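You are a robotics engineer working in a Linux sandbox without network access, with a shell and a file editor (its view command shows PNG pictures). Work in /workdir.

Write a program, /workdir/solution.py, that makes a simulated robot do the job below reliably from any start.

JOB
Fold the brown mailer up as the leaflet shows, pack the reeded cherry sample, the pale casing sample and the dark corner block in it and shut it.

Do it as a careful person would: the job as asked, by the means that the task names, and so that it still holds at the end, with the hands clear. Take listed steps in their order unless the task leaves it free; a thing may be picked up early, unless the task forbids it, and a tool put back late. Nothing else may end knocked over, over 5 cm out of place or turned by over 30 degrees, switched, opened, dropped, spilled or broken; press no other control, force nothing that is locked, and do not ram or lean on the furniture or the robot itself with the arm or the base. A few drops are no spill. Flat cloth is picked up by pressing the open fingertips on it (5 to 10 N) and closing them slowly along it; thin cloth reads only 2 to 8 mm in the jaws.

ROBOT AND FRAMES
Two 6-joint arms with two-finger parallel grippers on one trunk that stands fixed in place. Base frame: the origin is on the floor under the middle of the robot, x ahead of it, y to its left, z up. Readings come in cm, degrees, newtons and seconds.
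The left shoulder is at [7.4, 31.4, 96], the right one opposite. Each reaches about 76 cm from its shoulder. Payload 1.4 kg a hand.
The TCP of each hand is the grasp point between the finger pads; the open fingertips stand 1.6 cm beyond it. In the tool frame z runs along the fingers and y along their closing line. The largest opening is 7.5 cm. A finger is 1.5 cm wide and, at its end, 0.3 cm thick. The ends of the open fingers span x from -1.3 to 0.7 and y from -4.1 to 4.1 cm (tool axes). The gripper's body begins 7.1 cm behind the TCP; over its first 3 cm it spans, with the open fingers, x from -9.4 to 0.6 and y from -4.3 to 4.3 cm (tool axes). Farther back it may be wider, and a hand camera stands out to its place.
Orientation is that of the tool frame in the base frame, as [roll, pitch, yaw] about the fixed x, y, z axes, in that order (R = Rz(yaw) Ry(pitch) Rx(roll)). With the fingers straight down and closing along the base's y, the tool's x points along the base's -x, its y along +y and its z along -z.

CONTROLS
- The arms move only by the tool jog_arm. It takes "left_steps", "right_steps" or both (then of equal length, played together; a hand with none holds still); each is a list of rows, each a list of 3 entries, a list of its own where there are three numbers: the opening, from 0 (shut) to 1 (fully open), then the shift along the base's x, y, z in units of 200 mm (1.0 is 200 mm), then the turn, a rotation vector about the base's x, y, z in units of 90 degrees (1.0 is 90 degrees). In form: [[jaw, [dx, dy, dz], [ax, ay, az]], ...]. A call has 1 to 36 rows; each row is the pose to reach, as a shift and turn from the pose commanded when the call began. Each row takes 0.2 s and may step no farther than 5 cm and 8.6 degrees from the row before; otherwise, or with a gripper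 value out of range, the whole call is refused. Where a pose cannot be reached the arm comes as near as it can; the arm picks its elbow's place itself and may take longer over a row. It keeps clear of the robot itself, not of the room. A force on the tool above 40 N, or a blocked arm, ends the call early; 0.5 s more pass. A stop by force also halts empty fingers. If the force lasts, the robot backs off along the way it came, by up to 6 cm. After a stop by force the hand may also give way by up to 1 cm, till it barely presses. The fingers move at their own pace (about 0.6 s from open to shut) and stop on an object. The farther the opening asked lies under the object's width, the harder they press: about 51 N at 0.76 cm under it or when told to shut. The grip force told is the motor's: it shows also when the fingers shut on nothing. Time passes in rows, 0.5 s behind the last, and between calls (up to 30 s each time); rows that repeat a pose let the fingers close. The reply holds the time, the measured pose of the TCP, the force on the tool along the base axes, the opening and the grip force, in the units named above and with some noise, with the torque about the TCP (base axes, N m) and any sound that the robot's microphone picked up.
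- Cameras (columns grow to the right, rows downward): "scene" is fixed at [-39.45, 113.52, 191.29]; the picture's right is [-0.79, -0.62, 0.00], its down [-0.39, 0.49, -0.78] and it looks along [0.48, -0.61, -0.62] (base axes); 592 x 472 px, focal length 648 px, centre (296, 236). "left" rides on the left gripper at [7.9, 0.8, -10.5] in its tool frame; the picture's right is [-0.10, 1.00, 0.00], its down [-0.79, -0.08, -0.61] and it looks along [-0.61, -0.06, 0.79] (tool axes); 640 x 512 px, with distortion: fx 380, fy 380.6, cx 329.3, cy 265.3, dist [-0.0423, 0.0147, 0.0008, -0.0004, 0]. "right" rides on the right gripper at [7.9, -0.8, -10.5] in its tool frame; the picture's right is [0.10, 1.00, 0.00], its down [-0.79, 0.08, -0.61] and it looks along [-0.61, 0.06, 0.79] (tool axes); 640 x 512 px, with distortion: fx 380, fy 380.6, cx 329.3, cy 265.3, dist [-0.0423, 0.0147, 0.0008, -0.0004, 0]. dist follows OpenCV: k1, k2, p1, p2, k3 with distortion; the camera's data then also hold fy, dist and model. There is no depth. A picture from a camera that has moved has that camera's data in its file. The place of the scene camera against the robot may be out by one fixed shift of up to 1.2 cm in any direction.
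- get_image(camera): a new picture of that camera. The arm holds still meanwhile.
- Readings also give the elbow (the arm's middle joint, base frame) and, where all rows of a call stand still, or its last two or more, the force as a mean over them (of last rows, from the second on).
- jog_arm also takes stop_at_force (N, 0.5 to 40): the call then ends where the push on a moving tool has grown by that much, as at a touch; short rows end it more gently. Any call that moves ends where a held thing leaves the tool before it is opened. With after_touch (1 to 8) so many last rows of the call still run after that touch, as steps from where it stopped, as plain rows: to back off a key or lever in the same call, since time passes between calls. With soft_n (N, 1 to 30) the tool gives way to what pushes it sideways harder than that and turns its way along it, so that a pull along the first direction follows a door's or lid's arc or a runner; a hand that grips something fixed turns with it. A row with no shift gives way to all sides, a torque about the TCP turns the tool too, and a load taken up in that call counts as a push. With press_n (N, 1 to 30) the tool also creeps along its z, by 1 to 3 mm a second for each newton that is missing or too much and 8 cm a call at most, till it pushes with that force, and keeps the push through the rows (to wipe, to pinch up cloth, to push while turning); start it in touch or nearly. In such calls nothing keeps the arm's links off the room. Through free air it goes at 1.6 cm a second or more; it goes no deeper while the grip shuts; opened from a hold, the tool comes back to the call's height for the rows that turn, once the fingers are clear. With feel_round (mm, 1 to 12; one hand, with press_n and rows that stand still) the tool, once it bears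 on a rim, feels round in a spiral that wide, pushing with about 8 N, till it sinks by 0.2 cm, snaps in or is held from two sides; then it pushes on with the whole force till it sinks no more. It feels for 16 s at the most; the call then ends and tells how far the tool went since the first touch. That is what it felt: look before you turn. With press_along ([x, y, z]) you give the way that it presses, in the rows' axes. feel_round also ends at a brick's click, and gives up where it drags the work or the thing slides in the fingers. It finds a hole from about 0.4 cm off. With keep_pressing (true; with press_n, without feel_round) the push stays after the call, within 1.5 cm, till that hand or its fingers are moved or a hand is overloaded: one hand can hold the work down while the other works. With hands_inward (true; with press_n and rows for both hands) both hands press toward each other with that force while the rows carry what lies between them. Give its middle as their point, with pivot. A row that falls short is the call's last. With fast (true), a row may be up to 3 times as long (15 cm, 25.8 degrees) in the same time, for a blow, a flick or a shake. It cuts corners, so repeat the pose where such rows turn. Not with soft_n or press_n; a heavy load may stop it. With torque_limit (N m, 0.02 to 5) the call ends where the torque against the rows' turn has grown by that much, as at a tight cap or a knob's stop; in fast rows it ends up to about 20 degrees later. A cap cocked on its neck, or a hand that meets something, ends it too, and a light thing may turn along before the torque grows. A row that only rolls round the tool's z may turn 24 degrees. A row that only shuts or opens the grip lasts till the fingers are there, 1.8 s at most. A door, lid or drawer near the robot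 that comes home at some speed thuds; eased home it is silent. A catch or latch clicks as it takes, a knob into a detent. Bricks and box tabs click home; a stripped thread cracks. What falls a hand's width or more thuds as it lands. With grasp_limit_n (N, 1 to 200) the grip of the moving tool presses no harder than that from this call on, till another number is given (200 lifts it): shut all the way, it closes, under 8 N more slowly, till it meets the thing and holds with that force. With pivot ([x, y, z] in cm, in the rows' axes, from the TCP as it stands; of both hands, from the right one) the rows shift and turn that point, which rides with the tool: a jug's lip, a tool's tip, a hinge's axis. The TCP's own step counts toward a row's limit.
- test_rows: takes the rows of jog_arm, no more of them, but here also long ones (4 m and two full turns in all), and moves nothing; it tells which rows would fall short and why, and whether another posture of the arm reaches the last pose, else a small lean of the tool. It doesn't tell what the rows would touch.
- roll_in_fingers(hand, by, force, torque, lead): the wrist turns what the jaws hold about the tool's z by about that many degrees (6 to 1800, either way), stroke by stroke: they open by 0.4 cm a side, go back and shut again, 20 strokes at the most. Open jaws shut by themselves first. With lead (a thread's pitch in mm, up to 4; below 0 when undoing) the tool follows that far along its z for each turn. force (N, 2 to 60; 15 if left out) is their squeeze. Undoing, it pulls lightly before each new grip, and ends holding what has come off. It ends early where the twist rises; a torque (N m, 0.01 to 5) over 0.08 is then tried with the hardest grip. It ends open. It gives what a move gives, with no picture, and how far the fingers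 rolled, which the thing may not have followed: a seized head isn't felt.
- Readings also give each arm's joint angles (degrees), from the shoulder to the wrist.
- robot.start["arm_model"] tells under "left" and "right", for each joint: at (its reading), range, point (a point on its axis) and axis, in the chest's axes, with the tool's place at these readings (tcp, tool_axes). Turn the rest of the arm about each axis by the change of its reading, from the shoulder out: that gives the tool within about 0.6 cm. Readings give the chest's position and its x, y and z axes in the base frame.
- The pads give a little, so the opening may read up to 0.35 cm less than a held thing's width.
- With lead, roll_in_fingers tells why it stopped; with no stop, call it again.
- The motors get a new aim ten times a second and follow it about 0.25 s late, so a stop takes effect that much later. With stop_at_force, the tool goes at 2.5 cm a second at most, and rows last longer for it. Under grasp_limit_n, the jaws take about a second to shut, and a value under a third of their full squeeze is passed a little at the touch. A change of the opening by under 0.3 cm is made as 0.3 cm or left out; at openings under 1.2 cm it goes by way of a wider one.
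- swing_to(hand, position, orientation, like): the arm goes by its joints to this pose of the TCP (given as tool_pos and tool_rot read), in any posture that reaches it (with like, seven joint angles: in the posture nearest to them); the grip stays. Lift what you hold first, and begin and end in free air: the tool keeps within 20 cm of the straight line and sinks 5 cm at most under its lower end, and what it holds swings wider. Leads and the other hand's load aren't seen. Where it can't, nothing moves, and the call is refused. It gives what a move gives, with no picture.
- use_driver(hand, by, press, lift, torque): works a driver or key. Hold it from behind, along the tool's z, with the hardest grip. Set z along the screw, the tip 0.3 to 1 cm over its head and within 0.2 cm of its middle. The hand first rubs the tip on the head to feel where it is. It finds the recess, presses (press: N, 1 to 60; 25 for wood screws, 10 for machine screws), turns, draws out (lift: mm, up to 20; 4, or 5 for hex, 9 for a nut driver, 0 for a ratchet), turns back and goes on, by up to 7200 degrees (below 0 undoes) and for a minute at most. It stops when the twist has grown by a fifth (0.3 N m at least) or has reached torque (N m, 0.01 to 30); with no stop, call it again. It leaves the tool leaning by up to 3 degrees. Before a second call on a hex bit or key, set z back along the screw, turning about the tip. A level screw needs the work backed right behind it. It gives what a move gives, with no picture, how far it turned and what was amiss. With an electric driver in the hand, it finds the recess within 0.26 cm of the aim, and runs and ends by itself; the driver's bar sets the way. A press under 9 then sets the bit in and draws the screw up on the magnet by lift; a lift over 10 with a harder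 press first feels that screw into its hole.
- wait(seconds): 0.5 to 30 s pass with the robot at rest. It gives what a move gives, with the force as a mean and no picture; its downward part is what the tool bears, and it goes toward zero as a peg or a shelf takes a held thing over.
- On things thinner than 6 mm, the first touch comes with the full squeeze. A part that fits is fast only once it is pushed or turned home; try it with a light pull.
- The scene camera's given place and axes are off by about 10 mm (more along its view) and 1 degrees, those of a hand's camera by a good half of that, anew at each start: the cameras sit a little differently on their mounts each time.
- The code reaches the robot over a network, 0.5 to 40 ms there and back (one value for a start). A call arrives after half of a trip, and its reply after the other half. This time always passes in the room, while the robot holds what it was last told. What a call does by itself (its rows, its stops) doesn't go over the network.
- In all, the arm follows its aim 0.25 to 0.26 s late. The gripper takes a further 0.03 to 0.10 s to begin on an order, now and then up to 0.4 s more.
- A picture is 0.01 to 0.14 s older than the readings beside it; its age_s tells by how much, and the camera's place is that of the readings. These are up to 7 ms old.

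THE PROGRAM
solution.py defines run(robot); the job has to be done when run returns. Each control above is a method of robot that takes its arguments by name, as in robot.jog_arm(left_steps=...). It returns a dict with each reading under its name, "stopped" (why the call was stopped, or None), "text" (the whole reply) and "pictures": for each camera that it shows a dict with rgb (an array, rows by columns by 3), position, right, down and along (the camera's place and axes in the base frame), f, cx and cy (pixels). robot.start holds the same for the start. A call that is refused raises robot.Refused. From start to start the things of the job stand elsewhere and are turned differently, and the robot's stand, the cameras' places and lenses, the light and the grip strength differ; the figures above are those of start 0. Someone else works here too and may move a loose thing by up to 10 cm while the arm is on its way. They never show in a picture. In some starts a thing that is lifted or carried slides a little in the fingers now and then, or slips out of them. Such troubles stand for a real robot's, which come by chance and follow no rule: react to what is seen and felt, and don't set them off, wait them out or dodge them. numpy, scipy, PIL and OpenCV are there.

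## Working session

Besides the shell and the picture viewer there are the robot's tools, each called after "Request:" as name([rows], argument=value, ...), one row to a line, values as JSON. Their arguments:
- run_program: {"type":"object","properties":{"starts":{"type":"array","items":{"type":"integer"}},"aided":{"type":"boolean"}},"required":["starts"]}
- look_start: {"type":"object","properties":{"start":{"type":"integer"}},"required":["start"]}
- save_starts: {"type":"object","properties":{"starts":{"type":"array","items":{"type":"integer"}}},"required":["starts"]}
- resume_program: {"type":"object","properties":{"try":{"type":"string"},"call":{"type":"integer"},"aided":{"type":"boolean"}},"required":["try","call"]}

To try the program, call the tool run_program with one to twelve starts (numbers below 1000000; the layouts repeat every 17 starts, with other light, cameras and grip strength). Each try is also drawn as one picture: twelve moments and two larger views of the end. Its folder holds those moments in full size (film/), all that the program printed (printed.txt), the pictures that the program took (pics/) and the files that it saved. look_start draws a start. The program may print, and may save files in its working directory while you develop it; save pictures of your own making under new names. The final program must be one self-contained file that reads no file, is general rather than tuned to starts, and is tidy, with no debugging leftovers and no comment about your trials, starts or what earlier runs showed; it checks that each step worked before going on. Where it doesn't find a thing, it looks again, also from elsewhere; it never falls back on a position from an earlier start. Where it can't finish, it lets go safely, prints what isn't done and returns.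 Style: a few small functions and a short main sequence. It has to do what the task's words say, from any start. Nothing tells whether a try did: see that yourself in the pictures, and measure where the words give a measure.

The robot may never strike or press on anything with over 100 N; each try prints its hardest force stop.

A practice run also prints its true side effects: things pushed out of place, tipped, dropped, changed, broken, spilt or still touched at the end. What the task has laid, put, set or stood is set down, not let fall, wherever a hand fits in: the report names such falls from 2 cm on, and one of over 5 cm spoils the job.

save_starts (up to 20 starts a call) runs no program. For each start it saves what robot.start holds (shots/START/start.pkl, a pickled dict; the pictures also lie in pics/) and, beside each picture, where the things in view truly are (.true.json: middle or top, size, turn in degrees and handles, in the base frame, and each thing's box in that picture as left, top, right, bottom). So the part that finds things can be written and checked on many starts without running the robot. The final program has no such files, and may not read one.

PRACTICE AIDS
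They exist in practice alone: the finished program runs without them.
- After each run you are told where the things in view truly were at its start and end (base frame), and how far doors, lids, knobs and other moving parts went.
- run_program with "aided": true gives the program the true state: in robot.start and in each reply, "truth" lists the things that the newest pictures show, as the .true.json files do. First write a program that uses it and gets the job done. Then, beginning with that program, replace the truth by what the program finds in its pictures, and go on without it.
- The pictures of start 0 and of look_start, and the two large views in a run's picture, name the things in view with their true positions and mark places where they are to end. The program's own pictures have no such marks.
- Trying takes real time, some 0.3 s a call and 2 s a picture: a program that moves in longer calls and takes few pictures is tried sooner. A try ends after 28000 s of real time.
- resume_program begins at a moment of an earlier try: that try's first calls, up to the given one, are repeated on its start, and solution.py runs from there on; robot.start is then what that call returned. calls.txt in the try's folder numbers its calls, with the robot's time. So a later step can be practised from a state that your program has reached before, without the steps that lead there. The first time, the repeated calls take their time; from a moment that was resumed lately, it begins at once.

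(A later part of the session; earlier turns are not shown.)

View /workdir/tmp/leaf.png

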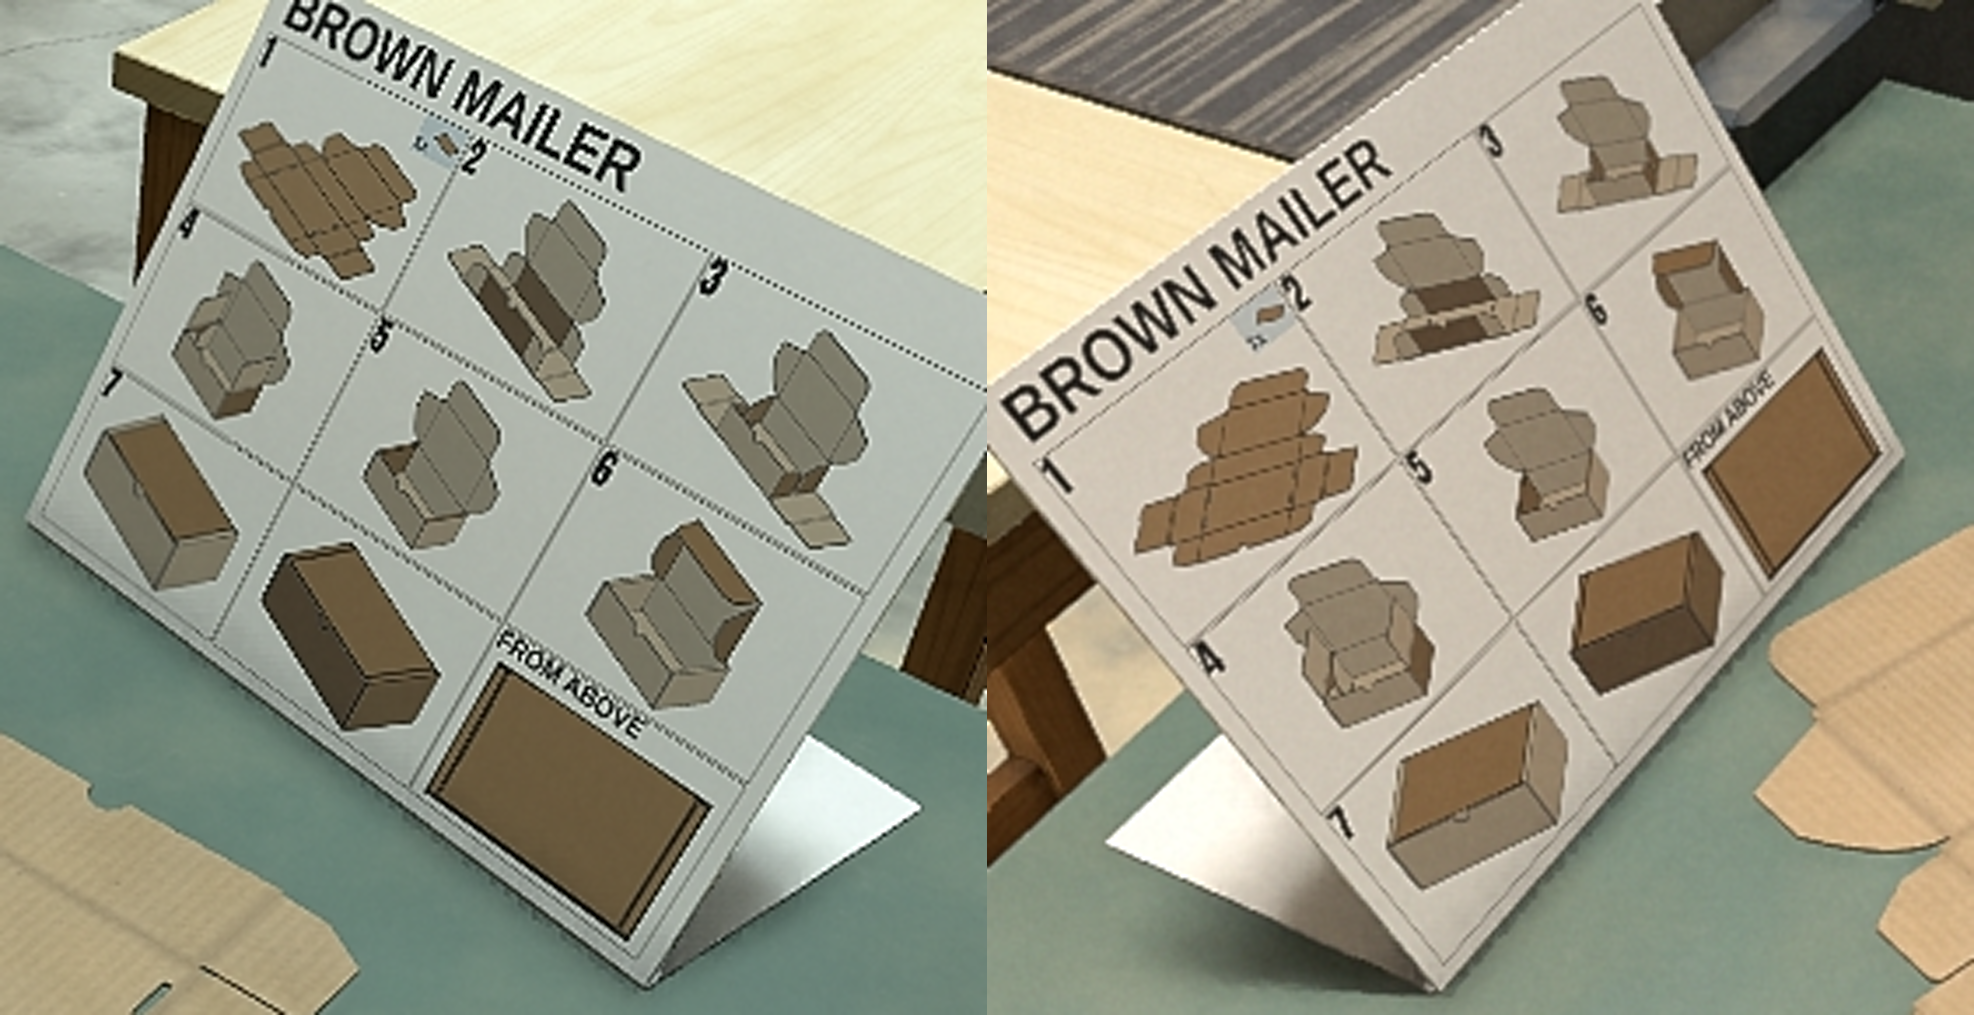

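```bash
cd /workdir; cat > tmp/geo.py <<'E'
import json,glob,numpy as np,collections
D=collections.defaultdict(list)
for i in range(17):
    T={}
    for f in glob.glob(f'shots/{i}/pics/*.true.json'):
        for t in json.load(open(f))['things']: T[t['name']]=t
    b=T['brown mailer'];c=np.array(b['centre']);a=np.radians(b['yaw'])
    R=np.array([[np.cos(a),np.sin(a),0],[-np.sin(a),np.cos(a),0],[0,0,1]])
    for n,t in T.items():
        if 'pivot' in t:
            D[n].append(np.r_[R@(t['pivot']-c),R@(t['centre']-c),R@np.array(t['axis']),R@(t.get('handles',[c])[0]-c)])
        if 'top' in t: D[n].append(R@(t['top']-c))
np.set_printoptions(precision=2,suppress=True,linewidth=200)
for n in sorted(D): print(f'{n[13:]:18}',len(D[n]),np.mean(D[n],0))
E
python3 tmp/geo.py
cat > solution.py <<'E'
import os, sys, time, numpy as np
def run(robot):
    print(os.getcwd(), os.listdir('.'), sys.version)
    print([m for m in dir(robot) if not m.startswith('_')])
    t=time.time()
    r=robot.jog_arm(left_steps=[[1,[0.1,0,0],[0,0,0]],[1,[0.2,0,0],[0,0,0]],[1,[0.2,0,0],[0,0,0]]])
    print(time.time()-t, r['text'], list(r), list(r.get('pictures',{})))
    print(r.get('truth'))
    t=time.time()
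    r=robot.get_image(camera='left')
    print(time.time()-t, r['text'], list(r), list(r.get('pictures',{})))
    print(len(r.get('truth',[])))
    t=time.time()
    r=robot.wait(seconds=1)
    print(time.time()-t, r['text'], list(r), list(r.get('pictures',{})))
    print(len(r.get('truth',[])))
    r=robot.test_rows(left_steps=[[1,[2,0,0],[0,0,0]]])
    print(r)
E
```

```text
back wall          15 [-0.01  5.65  0.   -0.01  8.81  0.    1.    0.    0.    0.    0.    0.  ]
front wall         15 [-0.   -5.65  0.    0.   -8.78  0.   -1.   -0.    0.    0.    0.    0.  ]
inside             17 [0.01 0.4  0.2 ]
left back ear      12 [ -9.5    8.86   0.   -12.02   8.66   0.    -0.     1.     0.   -13.94   8.25   0.  ]
left front ear     13 [ -9.49  -8.88   0.   -11.97  -8.69   0.    -0.     1.     0.   -13.94  -8.3    0.  ]
left inner wall    9 [-16.82  -0.04   0.   -19.92  -0.03   0.    -0.     1.     0.   -22.24  -0.05   0.  ]
left lid wing      4 [ -8.74  17.28   0.   -11.08  17.49   0.    -0.     1.     0.   -13.37  18.6    0.  ]
left outer wall    14 [ -9.83  -0.01   0.   -13.01  -0.     0.    -0.     1.     0.     0.     0.     0.  ]
left wall top      12 [-16.12  -0.01   0.   -16.48  -0.01   0.    -0.     1.     0.     0.     0.     0.  ]
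lid                9 [-0.03 11.97  0.   -0.05 17.47  0.    1.    0.    0.    0.    0.    0.  ]
right back ear     14 [ 9.47  8.87  0.   11.98  8.68  0.    0.   -1.    0.   13.93  8.29  0.  ]
right front ear    13 [ 9.49 -8.87  0.   12.   -8.67  0.    0.   -1.    0.   13.95 -8.26  0.  ]
right inner wall   14 [16.81 -0.    0.   19.91  0.01  0.    0.   -1.    0.   22.23  0.01  0.  ]
right lid wing     11 [ 8.65 17.3   0.   10.98 17.52  0.    0.   -1.    0.   13.26 18.65  0.  ]
right outer wall   14 [ 9.83  0.01  0.   13.   -0.    0.    0.   -1.    0.    0.    0.    0.  ]
right wall top     13 [16.12  0.02  0.   16.49  0.01  0.    0.   -1.    0.    0.    0.    0.  ]
tuck flap          5 [-0.07 22.93  0.   -0.11 25.74  0.    1.    0.    0.   -0.11 27.76  0.  ]
```

Request:
run_program(starts=[16], aided=true)

```text
start 16: the program ran to its end; ended at 3 s after 4 calls; force stops 0; side effects: none; picture: runs/002_start16/film.png
truly, at the start (base frame, cm): brown mailer middle [41.6, -4.5, 74.1], turned -86.0 degrees; reeded cherry sample middle [33.2, 26.8, 74.9], turned 104.0 degrees; brown mailer inside top [42.0, -4.5, 74.3], turned -86.0 degrees; pale casing sample middle [57.8, 17.8, 74.9], turned -105.0 degrees; dark corner block middle [48.6, -40.5, 74.9], turned -137.0 degrees; brown mailer right front ear middle [33.8, -17.1, 74.1], turned to -0.0 degrees (shut 90.0, open 0.0); brown mailer right outer wall middle [42.5, -17.5, 74.1], turned to -0.0 degrees (shut 90.0, open 0.0); brown mailer right wall top middle [42.8, -20.9, 74.1], turned to 0.0 degrees (shut 90.0, open 0.0); brown mailer right inner wall middle [43.1, -24.4, 74.1], turned to 0.0 degrees (shut 90.0, open 0.0); brown mailer front wall middle [32.8, -5.2, 74.1], turned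 to 0.0 degrees (shut 90.0, open 0.0); brown mailer right back ear middle [51.1, -15.8, 74.1], turned to 0.0 degrees (shut 90.0, open 0.0); brown mailer left front ear middle [32.0, 6.8, 74.1], turned to -0.0 degrees (shut 90.0, open 0.0); brown mailer left inner wall middle [40.1, 15.4, 74.1], turned to 0.0 degrees (shut 90.0, open 0.0); brown mailer left wall top middle [40.3, 11.9, 74.1], turned to 0.0 degrees (shut 90.0, open 0.0); brown mailer left outer wall middle [40.6, 8.5, 74.1], turned to -0.0 degrees (shut 90.0, open 0.0); brown mailer back wall middle [50.4, -3.8, 74.1], turned to -0.0 degrees (shut 90.0, open 0.0)
truly, at the end (base frame, cm): brown mailer middle [41.6, -4.5, 74.1], turned -86.0 degrees; reeded cherry sample middle [33.2, 26.8, 74.9], turned 104.0 degrees; brown mailer inside top [42.0, -4.5, 74.3], turned -86.0 degrees; pale casing sample middle [57.8, 17.8, 74.9], turned -105.0 degrees; dark corner block middle [48.6, -40.5, 74.9], turned -137.0 degrees; brown mailer right front ear middle [33.8, -17.1, 74.1], turned to -0.0 degrees (shut 90.0, open 0.0); brown mailer right outer wall middle [42.5, -17.5, 74.1], turned to -0.0 degrees (shut 90.0, open 0.0); brown mailer right wall top middle [42.8, -20.9, 74.1], turned to 0.0 degrees (shut 90.0, open 0.0); brown mailer right inner wall middle [43.1, -24.4, 74.1], turned to 0.0 degrees (shut 90.0, open 0.0); brown mailer front wall middle [32.8, -5.2, 74.1], turned to 0.0 degrees (shut 90.0, open 0.0); brown mailer right back ear middle [51.1, -15.8, 74.1], turned to 0.0 degrees (shut 90.0, open 0.0); brown mailer left inner wall middle [40.1, 15.4, 74.1], turned to 0.0 degrees (shut 90.0, open 0.0); brown mailer left wall top middle [40.3, 11.9, 74.1], turned to 0.0 degrees (shut 90.0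, open 0.0); brown mailer left front ear middle [32.0, 6.8, 74.1], turned to -0.0 degrees (shut 90.0, open 0.0); brown mailer left outer wall middle [40.6, 8.5, 74.1], turned to -0.0 degrees (shut 90.0, open 0.0); brown mailer back wall middle [50.4, -3.8, 74.1], turned to -0.0 degrees (shut 90.0, open 0.0)
truly, parts that move: brown mailer right front ear turns from 90 (shut) to 0 (open) degrees: -0 at the start, -0 to -0 on the way, -0 at the end; brown mailer right outer wall turns from 90 (shut) to 0 (open) degrees: -0 at the start, -0 to -0 on the way, -0 at the end; brown mailer right wall top turns from 90 (shut) to 0 (open) degrees: 0 at the start, 0 to 0 on the way, 0 at the end; brown mailer right inner wall turns from 90 (shut) to 0 (open) degrees: 0 at the start, 0 to 0 on the way, 0 at the end; brown mailer front wall turns from 90 (shut) to 0 (open) degrees: 0 at the start, 0 to 0 on the way, 0 at the end; brown mailer right back ear turns from 90 (shut) to 0 (open) degrees: 0 at the start, 0 to 0 on the way, 0 at the end; brown mailer left front ear turns from 90 (shut) to 0 (open) degrees: -0 at the start, -0 to -0 on the way, -0 at the end; brown mailer left inner wall turns from 90 (shut) to 0 (open) degrees: 0 at the start, 0 to 0 on the way, 0 at the end
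w': -86.0}, {'name': 'pale casing sample', 'centre': [57.8, 17.8, 74.9], 'size': [4.4, 7.5, 1.8], 'yaw': -105.0, 'tilt': 0, 'foot_top_z': [74.0, 75.8]}, {'name': 'dark corner block', 'centre': [48.6, -40.5, 74.9], 'size': [4.6, 4.6, 1.8], 'yaw': -137.0, 'tilt': 0, 'foot_top_z': [74.0, 75.8]}, {'name': 'brown mailer right front ear', 'centre': [33.8, -17.1, 74.1], 'handles': [[34.4, -19.0, 74.1]], 'moves': 'turns', 'axis': [-1.0, -0.08, 0.0], 'pivot': [33.4, -14.6, 74.1], 'now': -0.0, 'shut_open': [90.0, 0.0]}, {'name': 'brown mailer right outer wall', 'centre': [42.5, -17.5, 74.1], 'moves': 'turns', 'axis': [-1.0, -0.08, 0.0], 'pivot': [42.3, -14.3, 74.1], 'now': -0.0, 'shut_open': [90.0, 0.0]}, {'name': 'brown mailer right wall top', 'centre': [42.8, -20.9, 74.1], 'moves': 'turns', 'axis': [-1.0, -0.08, 0.0], 'pivot': [42.8, -20.6, 74.1], 'now': 0.0, 'shut_open': [90.0, 0.0]}, {'name': 'brown mailer right inner wall', 'centre': [43.1, -24.4, 74.1], 'handles': [[43.2, -26.7, 74.1]], 'moves': 'turns', 'axis': [-1.0, -0.08, 0.0], 'pivot': [42.8, -21.3, 74.1], 'now': 0.0, 'shut_open': [90.0, 0.0]}, {'name': 'brown mailer front wall', 'centre': [32.8, -5.2, 74.1], 'moves': 'turns', 'axis': [-0.08, 1.0, 0.0], 'pivot': [35.9, -4.9, 74.1], 'now': 0.0, 'shut_open': [90.0, 0.0]}, {'name': 'brown mailer right back ear', 'centre': [51.1, -15.8, 74.1], 'handles': [[50.9, -17.8, 74.1]], 'moves': 'turns', 'axis': [-1.0, -0.08, 0.0], 'pivot': [51.1, -13.3, 74.1], 'now': 0.0, 'shut_open': [90.0, 0.0]}, {'name': 'brown mailer left inner wall', 'centre': [40.1, 15.4, 74.1], 'handles': [[39.9, 17.7, 74.1]], 'moves': 'turns', 'axis': [1.0, 0.08, 0.0], 'pivot': [40.3, 12.3, 74.1], 'now': 0.0, 'shut_open': [90.0, 0.0]}, {'name': 'brown mailer left wall top', 'centre': [40.3, 11.9, 74.1], 'moves':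 'turns', 'axis': [1.0, 0.08, 0.0], 'pivot': [40.3, 11.6, 74.1], 'now': 0.0, 'shut_open': [90.0, 0.0]}, {'name': 'brown mailer left front ear', 'centre': [32.0, 6.8, 74.1], 'handles': [[32.3, 8.8, 74.1]], 'moves': 'turns', 'axis': [1.0, 0.08, 0.0], 'pivot': [32.0, 4.3, 74.1], 'now': -0.0, 'shut_open': [90.0, 0.0]}, {'name': 'brown mailer left outer wall', 'centre': [40.6, 8.5, 74.1], 'moves': 'turns', 'axis': [1.0, 0.08, 0.0], 'pivot': [40.8, 5.3, 74.1], 'now': -0.0, 'shut_open': [90.0, 0.0]}, {'name': 'brown mailer back wall', 'centre': [50.4, -3.8, 74.1], 'moves': 'turns', 'axis': [0.08, -1.0, 0.0], 'pivot': [47.2, -4.1, 74.1], 'now': -0.0, 'shut_open': [90.0, 0.0]}], 'pictures': {}}
```

```bash
cd /workdir; ls -R runs/002_start16; cut -c1-900 runs/002_start16/printed.txt | grep -v "^right_\|^chest"; cat runs/002_start16/calls.txt | cut -c1-300
```

```text
runs/002_start16:
calls.txt
film
film.png
pics
printed.txt
solution.py

runs/002_start16/film:
00_0s.png
01_0s.png
02_0s.png
03_0s.png
04_0s.png
05_0s.png
06_3s.png
07_3s.png
08_3s.png
09_3s.png
10_3s.png
11_3s.png

runs/002_start16/pics:
000_left.json
000_left.png
000_right.json
000_right.png
000_scene.json
000_scene.png
002_left.json
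002_left.png
/workdir/runs/002_start16 ['.link', 'solution.py', 'printed.txt', 'pics'] 3.13.15 (main, Aug  5 2026, 12:25:43) [GCC 15.3.0]
['Refused', 'start']
0.6142928600311279 t: 1.2
left_tool_pos: [33.81, 14.96, 100.01]
left_tool_rot: [-179.6, 1.6, 179.9]
left_force: [-3.7, 0.3, -1.6]
left_moment: [-0.02, -0.06, 0.01]
left_opening: 7.51
left_grip_force: 0.0
left_joint angles: [25.2, 17.3, 0.0, 79.8, 81.4, 90.3, 25.1]
left_elbow: [14.91, 25.79, 121.19]
left joints allow a turn about the tool's z of: [150.0, -90.0]
[{'name': 'brown mailer', 'centre': [41.6, -4.5, 74.1], 'size': [19.6, 11.3, 0.3], 'yaw': -86.0, 'tilt': 0, 'foot_top_z': [74.0, 74.3]}, {'name': 'reeded cherry sample', 'centre': [33.2, 26.8, 74.9], 'size': [4.4, 7.5, 1.8], 'yaw': 104.0, 'tilt': 0, 'foot_top_z': [74.0, 75.8]}, {'name': 'brown mailer inside', 'top': [42.0, -4.5, 74.3], 'size': [15.2, 8.6], 'yaw': -86.0}, {'name': 'pale casing sample', 'centre': [57.8, 17.8, 74.9], 'size': [4.4, 7.5, 1.8], 'yaw': -105.0, 'tilt': 0, 'foot_top_z': [74.0, 75.8]}, {'name': 'dark corner block', 'centre': [48.6, -40.5, 74.9], 'size': [4.6, 4.6, 1.8], 'yaw': -137.0, 'tilt': 0, 'foot_top_z': [74.0, 75.8]}, {'name': 'brown mailer right front ear', 'centre': [33.8, -17.1, 74.1], 'handles': [[34.4, -19.0, 74.1]], 'moves': 'turns', 'axis': [-1.0, -0.08, 0.0], 'pivot': [33.4, -14.6, 74.1], 'now': -0.0, 'shut_open': [90.0, 0.0]}, {'name': 'brown mailer
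0.7801511287689209 taken ['stopped', 'text', 'taken', 'truth', 'pictures'] ['left']
16
0.7684073448181152 t: 2.8
left_tool_pos: [33.82, 14.96, 100.02]
left_tool_rot: [-179.6, 1.6, 179.9]
left_force: [-3.9, 1.5, -2.5]
left_mean force: [-4.03, 1.42, -2.28]
left_moment: [0.01, -0.05, 0.02]
left_opening: 7.51
left_grip_force: 0.1
left_joint angles: [25.2, 17.3, 0.0, 79.7, 81.4, 90.3, 25.1]
left_elbow: [14.91, 25.79, 121.19]
16
{'stopped': None, 'text': 'left hand would fall short: row 1 (row 1: joint 4 at its end (1 is at the shoulder); short by 33.9 cm and 0.0 degrees; no clear posture reaches the last pose from here)', 'left hand would fall short': 'row 1 (row 1: joint 4 at its end (1 is at the shoulder); short by 33.9 cm and 0.0 degrees; no clear posture reaches the last pose from here)', 'truth': [{'name': 'brown mailer', 'centre': [41.6, -4.5, 74.1], 'size': [19.6, 11.3, 0.3], 'yaw': -86.0, 'tilt': 0, 'foot_top_z': [74.0, 74.3]}, {'name': 'reeded cherry sample', 'centre': [33.2, 26.8, 74.9], 'size': [4.4, 7.5, 1.8], 'yaw': 104.0, 'tilt': 0, 'foot_top_z': [74.0, 75.8]}, {'name': 'brown mailer inside', 'top': [42.0, -4.5, 74.3], 'size': [15.2, 8.6], 'yaw': -86.0}, {'name': 'pale casing sample', 'centre': [57.8, 17.8, 74.9], 'size': [4.4, 7.5, 1.8], 'yaw': -105.0, 'tilt': 0, 'foot_top_z': [74.0, 75.8]}, {'na
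1 1.2 s jog_arm
2 1.2 s get_image
3 2.8 s wait
4 2.8 s test_rows
```

```bash
cd /workdir; cat > tmp/kin.py <<'E'
import pickle,numpy as np
from scipy.spatial.transform import Rotation as Ro
np.set_printoptions(precision=3,suppress=True,linewidth=200)
def fk(m,q,pts=False):
    R=np.eye(3);t=np.zeros(3);P=[];A=[]
    for a,p,ax,v in zip(m['at'],m['point'],m['axis'],q):
        P.append(R@p+t);A.append(R@ax)
        r=Ro.from_rotvec(np.radians(v-a)*np.array(ax)).as_matrix()
        t=t+R@(p-r@p);R=R@r
    if pts: return np.array(P),np.array(A)
    return R@m['tcp']+t,R@np.array(m['tool_axes']).T
S=[pickle.load(open(f'shots/{i}/start.pkl','rb')) for i in range(17)]
for h in ('left','right'):
    for s in S[:5]:
        m=s['arm_model'][h]
        q=[0,0,0,90,0,90,0]
        p,R=fk(m,q);print(h,p,R.ravel())
    print(*fk(m,q,True),sep='\n')
for s in S[:4]:
  for h in ('left','right'):
    R=Ro.from_euler('xyz',s[h+'_tool_rot'],degrees=True).as_matrix();c=s['pictures'][h]
    print(h,R.T@(c['position']-s[h+'_tool_pos']),R.T@c['right'],R.T@c['along'],c['f'],c['fy'],c['cx'],c['cy'],c['dist'])
E
python3 tmp/kin.py
```

```text
left [56.526 30.01  28.014] [ 0. -0.  1.  0.  1.  0. -1.  0.  0.]
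left [56.533 29.994 28.   ] [-0.  0.  1.  0.  1. -0. -1.  0.  0.]
left [56.529 29.998 28.006] [ 0.  0.  1.  0.  1. -0. -1. -0.  0.]
left [56.531 29.999 28.006] [-0.  0.  1. -0.  1.  0. -1.  0. -0.]
left [56.533 30.    28.009] [ 0.  0.  1.  0.  1. -0. -1. -0.  0.]
[[ 6.    30.    -4.09 ]
 [ 7.997 29.996  0.   ]
 [ 7.997 29.996  0.   ]
 [ 8.    29.992 26.398]
 [32.499 29.995 32.407]
 [39.899 30.003 36.352]
 [43.429 30.006 32.409]]
[[ 0.  0. -1.]
 [-0.  1.  0.]
 [ 0.  0.  0.]
 [-0.  1. -0.]
 [-0.  1. -0.]
 [-0. -0.  1.]
 [-1.  0. -0.]]
right [ 56.534 -29.988  27.997] [-0. -0.  1.  0.  1.  0. -1.  0. -0.]
right [ 56.532 -29.996  27.997] [-0.  0.  1.  0.  1. -0. -1. -0. -0.]
right [ 56.526 -29.999  28.   ] [ 0.  0.  1. -0.  1. -0. -1. -0.  0.]
right [ 56.522 -30.003  28.002] [ 0.  0.  1. -0.  1. -0. -1.  0.  0.]
right [ 56.524 -29.999  27.993] [ 0. -0.  1. -0.  1.  0. -1. -0.  0.]
[[  6.    -30.     -4.09 ]
 [  8.004 -29.999   0.   ]
 [  8.004 -29.999   0.   ]
 [  7.999 -29.996  26.4  ]
 [ 32.503 -29.995  32.396]
 [ 39.895 -29.994  36.345]
 [ 43.433 -29.997  32.4  ]]
[[ 0.  0.  1.]
 [-0.  1.  0.]
 [ 0.  0.  0.]
 [-0.  1.  0.]
 [-0.  1. -0.]
 [ 0.  0. -1.]
 [ 1.  0.  0.]]
left [  7.995   0.779 -10.427] [-0.099  0.995  0.002] [-0.609 -0.062  0.791] 380.0 380.6 329.3 265.3 [-0.042  0.015  0.001 -0.     0.   ]
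right [  7.873  -0.764 -10.56 ] [0.095 0.995 0.002] [-0.61   0.057  0.791] 380.0 380.6 329.3 265.3 [-0.042  0.015  0.001 -0.     0.   ]
left [  7.866   0.724 -10.448] [-0.099  0.995  0.001] [-0.609 -0.062  0.79 ] 380.0 380.6 329.3 265.3 [-0.042  0.015  0.001 -0.     0.   ]
right [  7.973  -0.725 -10.592] [0.097 0.995 0.002] [-0.609  0.057  0.791] 380.0 380.6 329.3 265.3 [-0.042  0.015  0.001 -0.     0.   ]
left [  7.941   0.844 -10.432] [-0.097  0.995  0.001] [-0.608 -0.06   0.792] 380.0 380.6 329.3 265.3 [-0.042  0.015  0.001 -0.     0.   ]
right [  7.882  -0.828 -10.591] [0.097 0.995 0.   ] [-0.608  0.059  0.792] 380.0 380.6 329.3 265.3 [-0.042  0.015  0.001 -0.     0.   ]
left [  7.979   0.814 -10.423] [-0.096  0.995  0.001] [-0.611 -0.06   0.79 ] 380.0 380.6 329.3 265.3 [-0.042  0.015  0.001 -0.     0.   ]
right [  7.883  -0.826 -10.574] [0.098 0.995 0.001] [-0.61   0.059  0.79 ] 380.0 380.6 329.3 265.3 [-0.042  0.015  0.001 -0.     0.   ]
```

```bash
cd /workdir; mkdir -p dev; cat > dev/lib.py <<'E'
import numpy as np, cv2, pickle, json
from scipy.spatial.transform import Rotation as Ro
np.set_printoptions(precision=2,suppress=True,linewidth=200)
A=np.array
def unit(v): v=np.asarray(v,float); return v/np.linalg.norm(v)
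def rot(axis,deg): return Ro.from_rotvec(unit(axis)*np.radians(deg)).as_matrix()
def pose(p=(0,0,0),R=np.eye(3)):
    T=np.eye(4);T[:3,:3]=R;T[:3,3]=p;return T
inv=np.linalg.inv
def app(T,p): return np.asarray(p,float)@T[:3,:3].T+T[:3,3]
def rvec(R): return np.degrees(Ro.from_matrix(R).as_rotvec())
def axes(z,x=None,y=None):
    z=unit(z)
    if x is not None:
        y=unit(np.cross(z,x))
    else:
        y=A(y,float);y=unit(y-z*(y@z))
    return np.column_stack([np.cross(y,z),y,z])
DOWN=axes([0,0,-1],y=[0,1,0])
def blend(a,b,s):
    return pose(a[:3,3]+(b[:3,3]-a[:3,3])*s,Ro.from_rotvec(np.radians(rvec(b[:3,:3]@a[:3,:3].T))*s).as_matrix()@a[:3,:3])
# kinematics (base frame) at q=[0,0,90,0,90,0]
Q0=A([0,0,90,0,90,0.])
LO=A([-148,-88,2,-88,2,-118.]);HI=A([173,118,175,88,178,118.])
def chain(h):
    s=1 if h=='left' else -1
    P=A([[6,30*s,91.91],[8,30*s,96],[8,30*s,122.4],[32.5,30*s,128.4],[39.9,30*s,132.35],[43.43,30*s,128.4]])
    X=A([[0,0,-s],[0,1,0],[0,1,0],[0,1,0],[0,0,-s],[-s,0,0]],float)
    return P,X,pose([56.53,30*s,124.0],A([[0,0,1],[0,1,0],[-1,0,0.]]))
def rodr(a,t):
    K=A([[0,-a[2],a[1]],[a[2],0,-a[0]],[-a[1],a[0],0]]);return np.eye(3)+np.sin(t)*K+(1-np.cos(t))*K@K
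def fk(h,q,full=False):
    P,X,T0=chain(h);T=np.eye(4);Ps=[];Xs=[];Ts=[]
    for p,a,v in zip(P,X,np.radians(q-Q0)):
        Ps.append(app(T,p));Xs.append(T[:3,:3]@a);r=rodr(a,v);T=T@pose(p-r@p,r);Ts.append(T)
    return (T@T0,A(Ps),A(Xs),Ts) if full else T@T0
def ik(h,T,q=None,it=60):
    s=1 if h=='left' else -1
    if q is None:
        az=np.degrees(np.arctan2(T[1,3]-30*s,T[0,3]-6));q=A([-s*az,40,90,45,90,0.])
    q=A(q,float)
    for i in range(it):
        C,P,X,_=fk(h,q,True);e=np.r_[T[:3,3]-C[:3,3],20*np.radians(rvec(T[:3,:3]@C[:3,:3].T))]
        if np.abs(e).max()<.01: break
        J=np.vstack([np.cross(X,C[:3,3]-P).T,20*X.T]);d=np.degrees(J.T@np.linalg.solve(J@J.T+.5*np.eye(6),e))
        q=np.clip(q+d*min(1,25/np.abs(d).max()),LO,HI)
    return q,np.linalg.norm(e)
H=('left','right')
class Bot:
    def __init__(s,robot):
        s.r=robot;s.meas={};s.cmd={};s.jaw={};s.st={};s.log=[];s.n=0;s.truth={}
        s.take(robot.start)
        for h in H:
            if h in s.meas: s.cmd[h]=s.meas[h].copy();s.jaw[h]=min(1,s.st[h+'_opening']/7.5)
    def take(s,r):
        s.last=r
        for k,v in r.items():
            if k not in('pictures','truth','text'): s.st[k]=v
        for h in H:
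            if h+'_tool_pos' in r: s.meas[h]=pose(r[h+'_tool_pos'],Ro.from_euler('xyz',r[h+'_tool_rot'],degrees=True).as_matrix())
        for t in r.get('truth',[]): s.truth[t['name'].replace('brown mailer ','')]=t
        s.log.append(dict(n=s.n,st=dict(s.st),meas=dict(s.meas),cmd=dict(s.cmd),truth=r.get('truth')));s.n+=1
        return r
    def save(s): pickle.dump(s.log,open('log.pkl','wb'))
    def q(s,h): return np.delete(A(s.st[h+'_joint angles']),2)
    def look(s,c):
        r=s.take(s.r.get_image(camera=c));return r['pictures'][c]
    def play(s,paths,**kw):
        n=max(len(p) for p in paths.values())
        paths={h:list(p)+[p[-1]]*(n-len(p)) for h,p in paths.items()}
        for i in range(0,n,36):
            a={}
            for h,p in paths.items():
                c=s.cmd[h]
                a[h+'_steps']=[[float(j),((T[:3,3]-c[:3,3])/20).tolist(),(rvec(T[:3,:3]@c[:3,:3].T)/90).tolist()] for T,j in p[i:i+36]]
                s.cmd[h],s.jaw[h]=p[i:i+36][-1]
            r=s.take(s.r.jog_arm(**a,**kw))
            if r['stopped']:
                print('STOP',s.n-1,r['stopped'])
                for h in paths: s.cmd[h]=s.meas[h].copy()
                return r
        return r
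    def rows(s,h,Ts,jaw=None,step=3,turn=8,hold=0):
        out=[];a=s.cmd[h];j=s.jaw[h] if jaw is None else jaw
        for b in Ts:
            n=int(max(1,np.ceil(np.linalg.norm(b[:3,3]-a[:3,3])/step),np.ceil(np.linalg.norm(rvec(b[:3,:3]@a[:3,:3].T))/turn)))
            out+=[(blend(a,b,(k+1)/n),j) for k in range(n)];a=b
        return out+[out[-1]]*hold
    def go(s,h,*Ts,jaw=None,step=3,turn=8,hold=0,**kw):
        return s.play({h:s.rows(h,Ts,jaw,step,turn,hold)},**kw)
    def both(s,L,R,jl=None,jr=None,step=3,turn=8,hold=0,**kw):
        return s.play({'left':s.rows('left',L,jl,step,turn,hold),'right':s.rows('right',R,jr,step,turn,hold)},**kw)
    def grip(s,h,j,**kw): return s.play({h:[(s.cmd[h],j)]*2},**kw)
    def show(s,h,tag=''):
        d=s.meas[h][:3,3]-s.cmd[h][:3,3]
        print(f'#{s.n-1}',tag,h,'pos',s.meas[h][:3,3],'err',d,rvec(s.meas[h][:3,:3]@s.cmd[h][:3,:3].T),'F',s.st[h+'_force'],'open',s.st[h+'_opening'])
    def box(s):
        t=s.truth['brown mailer'];return pose([*t['centre'][:2],74],rot([0,0,1],t['yaw']))
    def angles(s): return {k:t['now'] for k,t in s.truth.items() if 'now' in t and abs(t['now'])>.5}
def cam_pose(c): return pose(c['position'],np.column_stack([c['right'],c['down'],c['along']]))
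def project(c,P,T=None):
    T=cam_pose(c) if T is None else T
    p=app(inv(T),P);x=p[...,0]/p[...,2];y=p[...,1]/p[...,2]
    k1,k2,p1,p2,k3=c.get('dist',[0]*5);r=x*x+y*y;g=1+r*(k1+r*(k2+r*k3))
    return np.stack([c['f']*(x*g+2*p1*x*y+p2*(r+2*x*x))+c['cx'],c.get('fy',c['f'])*(y*g+p1*(r+2*y*y)+2*p2*x*y)+c['cy']],-1)
def load(path):
    c=json.load(open(path+'.json'));c['rgb']=cv2.imread(path+'.png')[:,:,::-1].copy();return c
CAM={'left':pose([7.93,.79,-10.43],axes([-.609,-.061,.791],y=[-.79,-.08,-.61])),'right':pose([7.9,-.79,-10.58],axes([-.609,.059,.791],y=[-.79,.08,-.61]))}
E
cat > solution.py <<'E'
import sys; sys.path.insert(0,'/workdir/dev')
from lib import *
def run(robot):
    b=Bot(robot);B=b.box()
    def view(h,eye,at,xdir):
        C=pose(eye,axes(A(at)-A(eye),x=xdir));T=C@inv(CAM[h]);q,e=ik(h,T,b.q(h));print(h,q,e,T[:3,3]);return T
    b.go('left',pose([25,40,100],DOWN))
    for eye,at in [([38,-8,122],[45,-5,74]),([36,-20,100],[40,-18,74]),([32,-8,100],[36,-6,74]),([44,-12,100],[52,-10,74]),([46,-10,100],[60,-6,74])]:
        b.go('right',view('right',eye,at,[0,1,0]),hold=2);b.show('right');b.look('right')
    b.grip('right',0);b.show('right');b.look('right')
    b.grip('right',.5);b.show('right');b.look('right')
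    # leaflet
    b.go('right',view('right',[38,-10,108],[75,-5,88],[0,1,0]),jaw=1);b.look('right')
    # gripper seen by the other hand
    b.go('right',pose([38,-8,92],DOWN),jaw=1)
    for eye in ([36,22,108],[24,14,104],[44,16,100]):
        b.go('left',view('left',eye,[40,-8,96],[1,0,0]));b.show('left');b.look('left')
    b.grip('right',0);b.look('left')
    b.go('right',pose([38,-8,92],rot([0,0,1],80)@DOWN));b.look('left')
    b.grip('right',1);b.look('left');b.look('scene')
    b.save()
E
python3 - <<'E'
import sys; sys.path.insert(0,'/workdir/dev')
from lib import *
s=pickle.load(open('/workdir/shots/0/start.pkl','rb'))
for h in H: print(fk(h,np.delete(A(s[h+'_joint angles']),2))[:3,3],s[h+'_tool_pos'])
print(CAM)
def view(h,eye,at,xdir):
    C=pose(eye,axes(A(at)-A(eye),x=xdir));T=C@inv(CAM[h]);q,e=ik(h,T);print(h,q,e,T[:3,3]);return T
for eye,at in [([38,-8,122],[45,-5,74]),([36,-20,100],[40,-18,74]),([32,-8,100],[36,-6,74]),([44,-12,100],[52,-10,74]),([46,-10,100],[60,-6,74]),([38,-10,108],[75,-5,88])]: view('right',eye,at,[0,1,0])
for eye in ([36,22,108],[24,14,104],[44,16,100]):view('left',eye,[40,-8,96],[1,0,0])
E
```

```text
[ 21.79  50.25 101.86] [21.6, 50.46, 101.91]
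[26.81 -5.87 95.31] [26.63, -5.68, 95.37]
{'left': array([[ -0.1 ,  -0.79,  -0.61,   7.93],
       [  0.99,  -0.08,  -0.06,   0.79],
       [ -0.  ,  -0.61,   0.79, -10.43],
       [  0.  ,   0.  ,   0.  ,   1.  ]]), 'right': array([[  0.1 ,  -0.79,  -0.61,   7.9 ],
       [  1.  ,   0.08,   0.06,  -0.79],
       [  0.  ,  -0.61,   0.79, -10.58],
       [  0.  ,   0.  ,   0.  ,   1.  ]])}
right [ 25.17  55.05   2.    88.   105.54  27.27] 21.25908810902103 [ 39.71  -7.16 108.91]
right [12.59 54.91 60.95 88.   99.57 14.17] 2.138540507074243 [ 37.81 -18.97  86.94]
right [ 28.73  55.03  60.37  88.   106.7   29.04] 0.5184614435349258 [33.81 -6.97 86.94]
right [18.92 81.03  2.   88.   99.96 21.41] 8.314180155460617 [ 47.69 -11.01  87.34]
right [20.51 79.38  2.   88.   99.28 21.83] 5.279946309270732 [52.04 -8.2  88.37]
right [25.96 39.68 43.28 73.27 84.89 25.26] 0.004168217234300382 [ 49.46  -8.41 101.59]
left [ 26.62  11.19  81.85  67.06 113.89 -47.53] 0.0016706573658973726 [ 37.62   9.94 103.09]
left [ 48.49  -3.65 108.19  38.59  86.24  -7.88] 0.00023492532998759652 [ 31.41   3.85 100.22]
left [ 26.41  30.7   69.86  65.46 131.04 -61.19] 0.0001789584252451586 [41.87  3.24 97.79]
```

```bash
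cd /workdir; cat > solution.py <<'E'
import sys; sys.path.insert(0,'/workdir/dev')
from lib import *
def run(robot):
    b=Bot(robot);B=b.box()
    def view(h,eye,at,xdir):
        C=pose(eye,axes(A(at)-A(eye),x=xdir));T=C@inv(CAM[h]);q,e=ik(h,T,b.q(h));print(h,q,e,T[:3,3]);return T
    b.go('left',pose([25,40,100],DOWN))
    for eye,at in [([24,-8,112],[45,-5,74]),([27,-20,100],[38,-18,74]),([25,-8,100],[34,-6,74]),([34,-12,98],[48,-10,74]),([42,-10,96],[57,-6,74])]:
        b.go('right',view('right',eye,at,[0,1,0]),hold=2);b.show('right');b.look('right')
    b.grip('right',0);b.show('right');b.look('right')
    b.grip('right',.5);b.show('right');b.look('right')
    # leaflet
    b.go('right',view('right',[38,-10,108],[75,-5,95],[0,1,0]),jaw=1);b.look('right')
    # gripper seen by the other hand
    b.go('right',pose([38,-12,92],DOWN),jaw=1)
    for eye in ([36,22,108],[24,14,104],[44,16,100]):
        b.go('left',view('left',eye,[40,-12,100],[1,0,0]));b.show('left');b.look('left')
    b.grip('right',0);b.look('left')
    b.go('right',pose([38,-12,92],rot([0,0,1],80)@DOWN));b.look('left')
    b.grip('right',1);b.look('left');b.look('scene')
    b.save()
E
```

```text
(no output)
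```

Request:
run_program(starts=[16])

```text
start 16: the program crashed; ended at 0 s after 0 calls; force stops 0; side effects: none; picture: runs/003_start16/film.png
truly, at the start (base frame, cm): brown mailer middle [41.6, -4.5, 74.1], turned -86.0 degrees; reeded cherry sample middle [33.2, 26.8, 74.9], turned 104.0 degrees; brown mailer inside top [42.0, -4.5, 74.3], turned -86.0 degrees; pale casing sample middle [57.8, 17.8, 74.9], turned -105.0 degrees; dark corner block middle [48.6, -40.5, 74.9], turned -137.0 degrees; brown mailer right front ear middle [33.8, -17.1, 74.1], turned to -0.0 degrees (shut 90.0, open 0.0); brown mailer right outer wall middle [42.5, -17.5, 74.1], turned to -0.0 degrees (shut 90.0, open 0.0); brown mailer right wall top middle [42.8, -20.9, 74.1], turned to 0.0 degrees (shut 90.0, open 0.0); brown mailer right inner wall middle [43.1, -24.4, 74.1], turned to 0.0 degrees (shut 90.0, open 0.0); brown mailer front wall middle [32.8, -5.2, 74.1], turned to 0.0 degrees (shut 90.0, open 0.0); brown mailer right back ear middle [51.1, -15.8, 74.1], turned to 0.0 degrees (shut 90.0, open 0.0); brown mailer left front ear middle [32.0, 6.8, 74.1], turned to -0.0 degrees (shut 90.0, open 0.0); brown mailer left inner wall middle [40.1, 15.4, 74.1], turned to 0.0 degrees (shut 90.0, open 0.0); brown mailer left wall top middle [40.3, 11.9, 74.1], turned to 0.0 degrees (shut 90.0, open 0.0); brown mailer left outer wall middle [40.6, 8.5, 74.1], turned to -0.0 degrees (shut 90.0, open 0.0); brown mailer back wall middle [50.4, -3.8, 74.1], turned to -0.0 degrees (shut 90.0, open 0.0)
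truly, at the end (base frame, cm): brown mailer middle [41.6, -4.5, 74.1], turned -86.0 degrees; reeded cherry sample middle [33.2, 26.8, 74.9], turned 104.0 degrees; brown mailer inside top [42.0, -4.5, 74.3], turned -86.0 degrees; pale casing sample middle [57.8, 17.8, 74.9], turned -105.0 degrees; dark corner block middle [48.6, -40.5, 74.9], turned -137.0 degrees; brown mailer right front ear middle [33.8, -17.1, 74.1], turned to -0.0 degrees (shut 90.0, open 0.0); brown mailer right outer wall middle [42.5, -17.5, 74.1], turned to -0.0 degrees (shut 90.0, open 0.0); brown mailer right wall top middle [42.8, -20.9, 74.1], turned to 0.0 degrees (shut 90.0, open 0.0); brown mailer right inner wall middle [43.1, -24.4, 74.1], turned to 0.0 degrees (shut 90.0, open 0.0); brown mailer front wall middle [32.8, -5.2, 74.1], turned to 0.0 degrees (shut 90.0, open 0.0); brown mailer right back ear middle [51.1, -15.8, 74.1], turned to 0.0 degrees (shut 90.0, open 0.0); brown mailer left front ear middle [32.0, 6.8, 74.1], turned to -0.0 degrees (shut 90.0, open 0.0); brown mailer left inner wall middle [40.1, 15.4, 74.1], turned to 0.0 degrees (shut 90.0, open 0.0); brown mailer left wall top middle [40.3, 11.9, 74.1], turned to 0.0 degrees (shut 90.0, open 0.0); brown mailer left outer wall middle [40.6, 8.5, 74.1], turned to -0.0 degrees (shut 90.0, open 0.0); brown mailer back wall middle [50.4, -3.8, 74.1], turned to -0.0 degrees (shut 90.0, open 0.0)
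truly, parts that move: brown mailer right front ear turns from 90 (shut) to 0 (open) degrees: -0 at the start, -0 to -0 on the way, -0 at the end; brown mailer right outer wall turns from 90 (shut) to 0 (open) degrees: -0 at the start, -0 to -0 on the way, -0 at the end; brown mailer right wall top turns from 90 (shut) to 0 (open) degrees: 0 at the start, 0 to 0 on the way, 0 at the end; brown mailer right inner wall turns from 90 (shut) to 0 (open) degrees: 0 at the start, 0 to 0 on the way, 0 at the end; brown mailer front wall turns from 90 (shut) to 0 (open) degrees: 0 at the start, 0 to 0 on the way, 0 at the end; brown mailer right back ear turns from 90 (shut) to 0 (open) degrees: 0 at the start, 0 to 0 on the way, 0 at the end; brown mailer left front ear turns from 90 (shut) to 0 (open) degrees: -0 at the start, -0 to -0 on the way, -0 at the end; brown mailer left inner wall turns from 90 (shut) to 0 (open) degrees: 0 at the start, 0 to 0 on the way, 0 at the end
Traceback (most recent call last):
  File "solution.py", line 4, in run
    b=Bot(robot);B=b.box()
                   ~~~~~^^
  File "/workdir/dev/lib.py", line 98, in box
    t=s.truth['brown mailer'];return pose([*t['centre'][:2],74],rot([0,0,1],t['yaw']))
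      ~~~~~~~^^^^^^^^^^^^^^^^
KeyError: 'brown mailer'
```

Request:
run_program(starts=[16], aided=true)

```text
start 16: the program ran to its end; ended at 31 s after 31 calls; force stops 0; side effects: none; picture: runs/004_start16/film.png
truly, at the start (base frame, cm): brown mailer middle [41.6, -4.5, 74.1], turned -86.0 degrees; reeded cherry sample middle [33.2, 26.8, 74.9], turned 104.0 degrees; brown mailer inside top [42.0, -4.5, 74.3], turned -86.0 degrees; pale casing sample middle [57.8, 17.8, 74.9], turned -105.0 degrees; dark corner block middle [48.6, -40.5, 74.9], turned -137.0 degrees; brown mailer right front ear middle [33.8, -17.1, 74.1], turned to -0.0 degrees (shut 90.0, open 0.0); brown mailer right outer wall middle [42.5, -17.5, 74.1], turned to -0.0 degrees (shut 90.0, open 0.0); brown mailer right wall top middle [42.8, -20.9, 74.1], turned to 0.0 degrees (shut 90.0, open 0.0); brown mailer right inner wall middle [43.1, -24.4, 74.1], turned to 0.0 degrees (shut 90.0, open 0.0); brown mailer front wall middle [32.8, -5.2, 74.1], turned to 0.0 degrees (shut 90.0, open 0.0); brown mailer right back ear middle [51.1, -15.8, 74.1], turned to 0.0 degrees (shut 90.0, open 0.0); brown mailer left front ear middle [32.0, 6.8, 74.1], turned to -0.0 degrees (shut 90.0, open 0.0); brown mailer left inner wall middle [40.1, 15.4, 74.1], turned to 0.0 degrees (shut 90.0, open 0.0); brown mailer left wall top middle [40.3, 11.9, 74.1], turned to 0.0 degrees (shut 90.0, open 0.0); brown mailer left outer wall middle [40.6, 8.5, 74.1], turned to -0.0 degrees (shut 90.0, open 0.0); brown mailer back wall middle [50.4, -3.8, 74.1], turned to -0.0 degrees (shut 90.0, open 0.0)
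truly, at the end (base frame, cm): brown mailer middle [41.6, -4.5, 74.1], turned -86.0 degrees; reeded cherry sample middle [33.2, 26.8, 74.9], turned 104.0 degrees; brown mailer inside top [42.0, -4.5, 74.3], turned -86.0 degrees; pale casing sample middle [57.8, 17.8, 74.9], turned -105.0 degrees; dark corner block middle [48.6, -40.5, 74.9], turned -137.0 degrees; brown mailer right outer wall middle [42.5, -17.5, 74.1], turned to -0.0 degrees (shut 90.0, open 0.0); brown mailer right front ear middle [33.8, -17.1, 74.1], turned to -0.0 degrees (shut 90.0, open 0.0); brown mailer right wall top middle [42.8, -20.9, 74.1], turned to 0.0 degrees (shut 90.0, open 0.0); brown mailer front wall middle [32.8, -5.2, 74.1], turned to 0.0 degrees (shut 90.0, open 0.0); brown mailer right inner wall middle [43.1, -24.4, 74.1], turned to 0.0 degrees (shut 90.0, open 0.0); brown mailer right back ear middle [51.1, -15.8, 74.1], turned to 0.0 degrees (shut 90.0, open 0.0); brown mailer back wall middle [50.4, -3.8, 74.1], turned to -0.0 degrees (shut 90.0, open 0.0); brown mailer left outer wall middle [40.6, 8.5, 74.1], turned to -0.0 degrees (shut 90.0, open 0.0); brown mailer left wall top middle [40.3, 11.9, 74.1], turned to 0.0 degrees (shut 90.0, open 0.0); brown mailer left back ear middle [49.3, 8.1, 74.1], turned to 0.0 degrees (shut 90.0, open 0.0); brown mailer left front ear middle [32.0, 6.8, 74.1], turned to -0.0 degrees (shut 90.0, open 0.0)
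truly, parts that move: brown mailer right front ear turns from 90 (shut) to 0 (open) degrees: -0 at the start, -0 to -0 on the way, -0 at the end; brown mailer right outer wall turns from 90 (shut) to 0 (open) degrees: -0 at the start, -0 to -0 on the way, -0 at the end; brown mailer right wall top turns from 90 (shut) to 0 (open) degrees: 0 at the start, 0 to 0 on the way, 0 at the end; brown mailer right inner wall turns from 90 (shut) to 0 (open) degrees: 0 at the start, 0 to 0 on the way, 0 at the end; brown mailer front wall turns from 90 (shut) to 0 (open) degrees: 0 at the start, 0 to 0 on the way, 0 at the end; brown mailer right back ear turns from 90 (shut) to 0 (open) degrees: 0 at the start, 0 to 0 on the way, 0 at the end; brown mailer left front ear turns from 90 (shut) to 0 (open) degrees: -0 at the start, -0 to -0 on the way, -0 at the end; brown mailer left inner wall turns from 90 (shut) to 0 (open) degrees: 0 at the start, 0 to 0 on the way, 0 at the end
right [34.95 26.36 68.73 88.   97.73 38.11] 1.2663409693052434 [ 30.21  -7.06 100.36]
#2  right pos [31.28 -7.62 99.56] err [ 1.07 -0.56 -0.8 ] [ 1.09 -3.1   0.34] F [-4.6, -3.3, -3.6] open 7.51
right [15.8  27.47 98.54 67.42 97.21 18.59] 0.012104845684502846 [ 31.96 -19.04  87.78]
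#4  right pos [ 32.27 -19.39  87.67] err [ 0.31 -0.35 -0.11] [ 0.43 -1.55 -0.12] F [0.0, 0.9, 0.6] open 7.51
right [ 33.71  35.31  88.35  70.2  103.13  35.81] 0.00034974202807549554 [29.13 -7.02 87.47]
#6  right pos [29.6  -7.94 86.94] err [ 0.47 -0.92 -0.53] [ 0.06 -1.87  0.77] F [-3.3, -3.2, 0.7] open 7.51
right [23.41 45.01 70.01 70.57 96.09 26.5 ] 0.0002833508587671134 [ 40.48 -11.03  86.51]
#8  right pos [ 40.68 -11.37  86.3 ] err [ 0.2  -0.34 -0.21] [ 0.67 -1.26 -0.1 ] F [-5.0, -2.4, 0.0] open 7.51
right [22.29 69.97 25.64 84.59 97.79 23.03] 2.453977300983399 [49.21 -8.01 85.09]
#10  right pos [53.83 -6.91 85.42] err [4.62 1.1  0.33] [  4.25 -12.74   0.03] F [-4.5, -2.3, -1.4] open 7.51
#12  right pos [54.52 -6.65 83.18] err [ 5.31  1.36 -1.91] [  4.63 -13.45  -0.02] F [-20.9, -6.7, -6.6] open 0.0
#14  right pos [52.62 -7.38 79.92] err [ 3.41  0.63 -5.17] [ 2.01 -7.22  0.03] F [-2.2, -1.2, -3.7] open 3.81
right [26.99 31.68 54.64 61.59 81.21 23.96] 0.00223715251330526 [ 50.31  -8.3  103.47]
left [ 23.89   8.78  82.84  65.03 122.34 -47.67] 0.010338332570078934 [ 37.5    9.32 104.94]
#19  left pos [ 37.3    9.73 104.79] err [-0.2   0.41 -0.15] [0.58 0.39 0.84] F [-4.1, 1.1, -2.9] open 7.51
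left [ 45.43  -9.27 112.33  32.33  96.38  -7.06] 0.0019425159292141578 [ 30.82   2.93 102.22]
#21  left pos [ 30.93   3.14 102.18] err [ 0.11  0.21 -0.04] [0.77 0.56 0.05] F [2.7, -2.3, 2.3] open 7.51
left [ 23.67  26.92  74.54  59.49 139.65 -59.84] 0.0002198142502726678 [42.15  3.01 99.92]
#23  left pos [ 42.03   3.01 100.01] err [-0.12  0.    0.09] [ 0.3  -0.32 -0.02] F [-7.9, 0.8, -2.5] open 7.51
```

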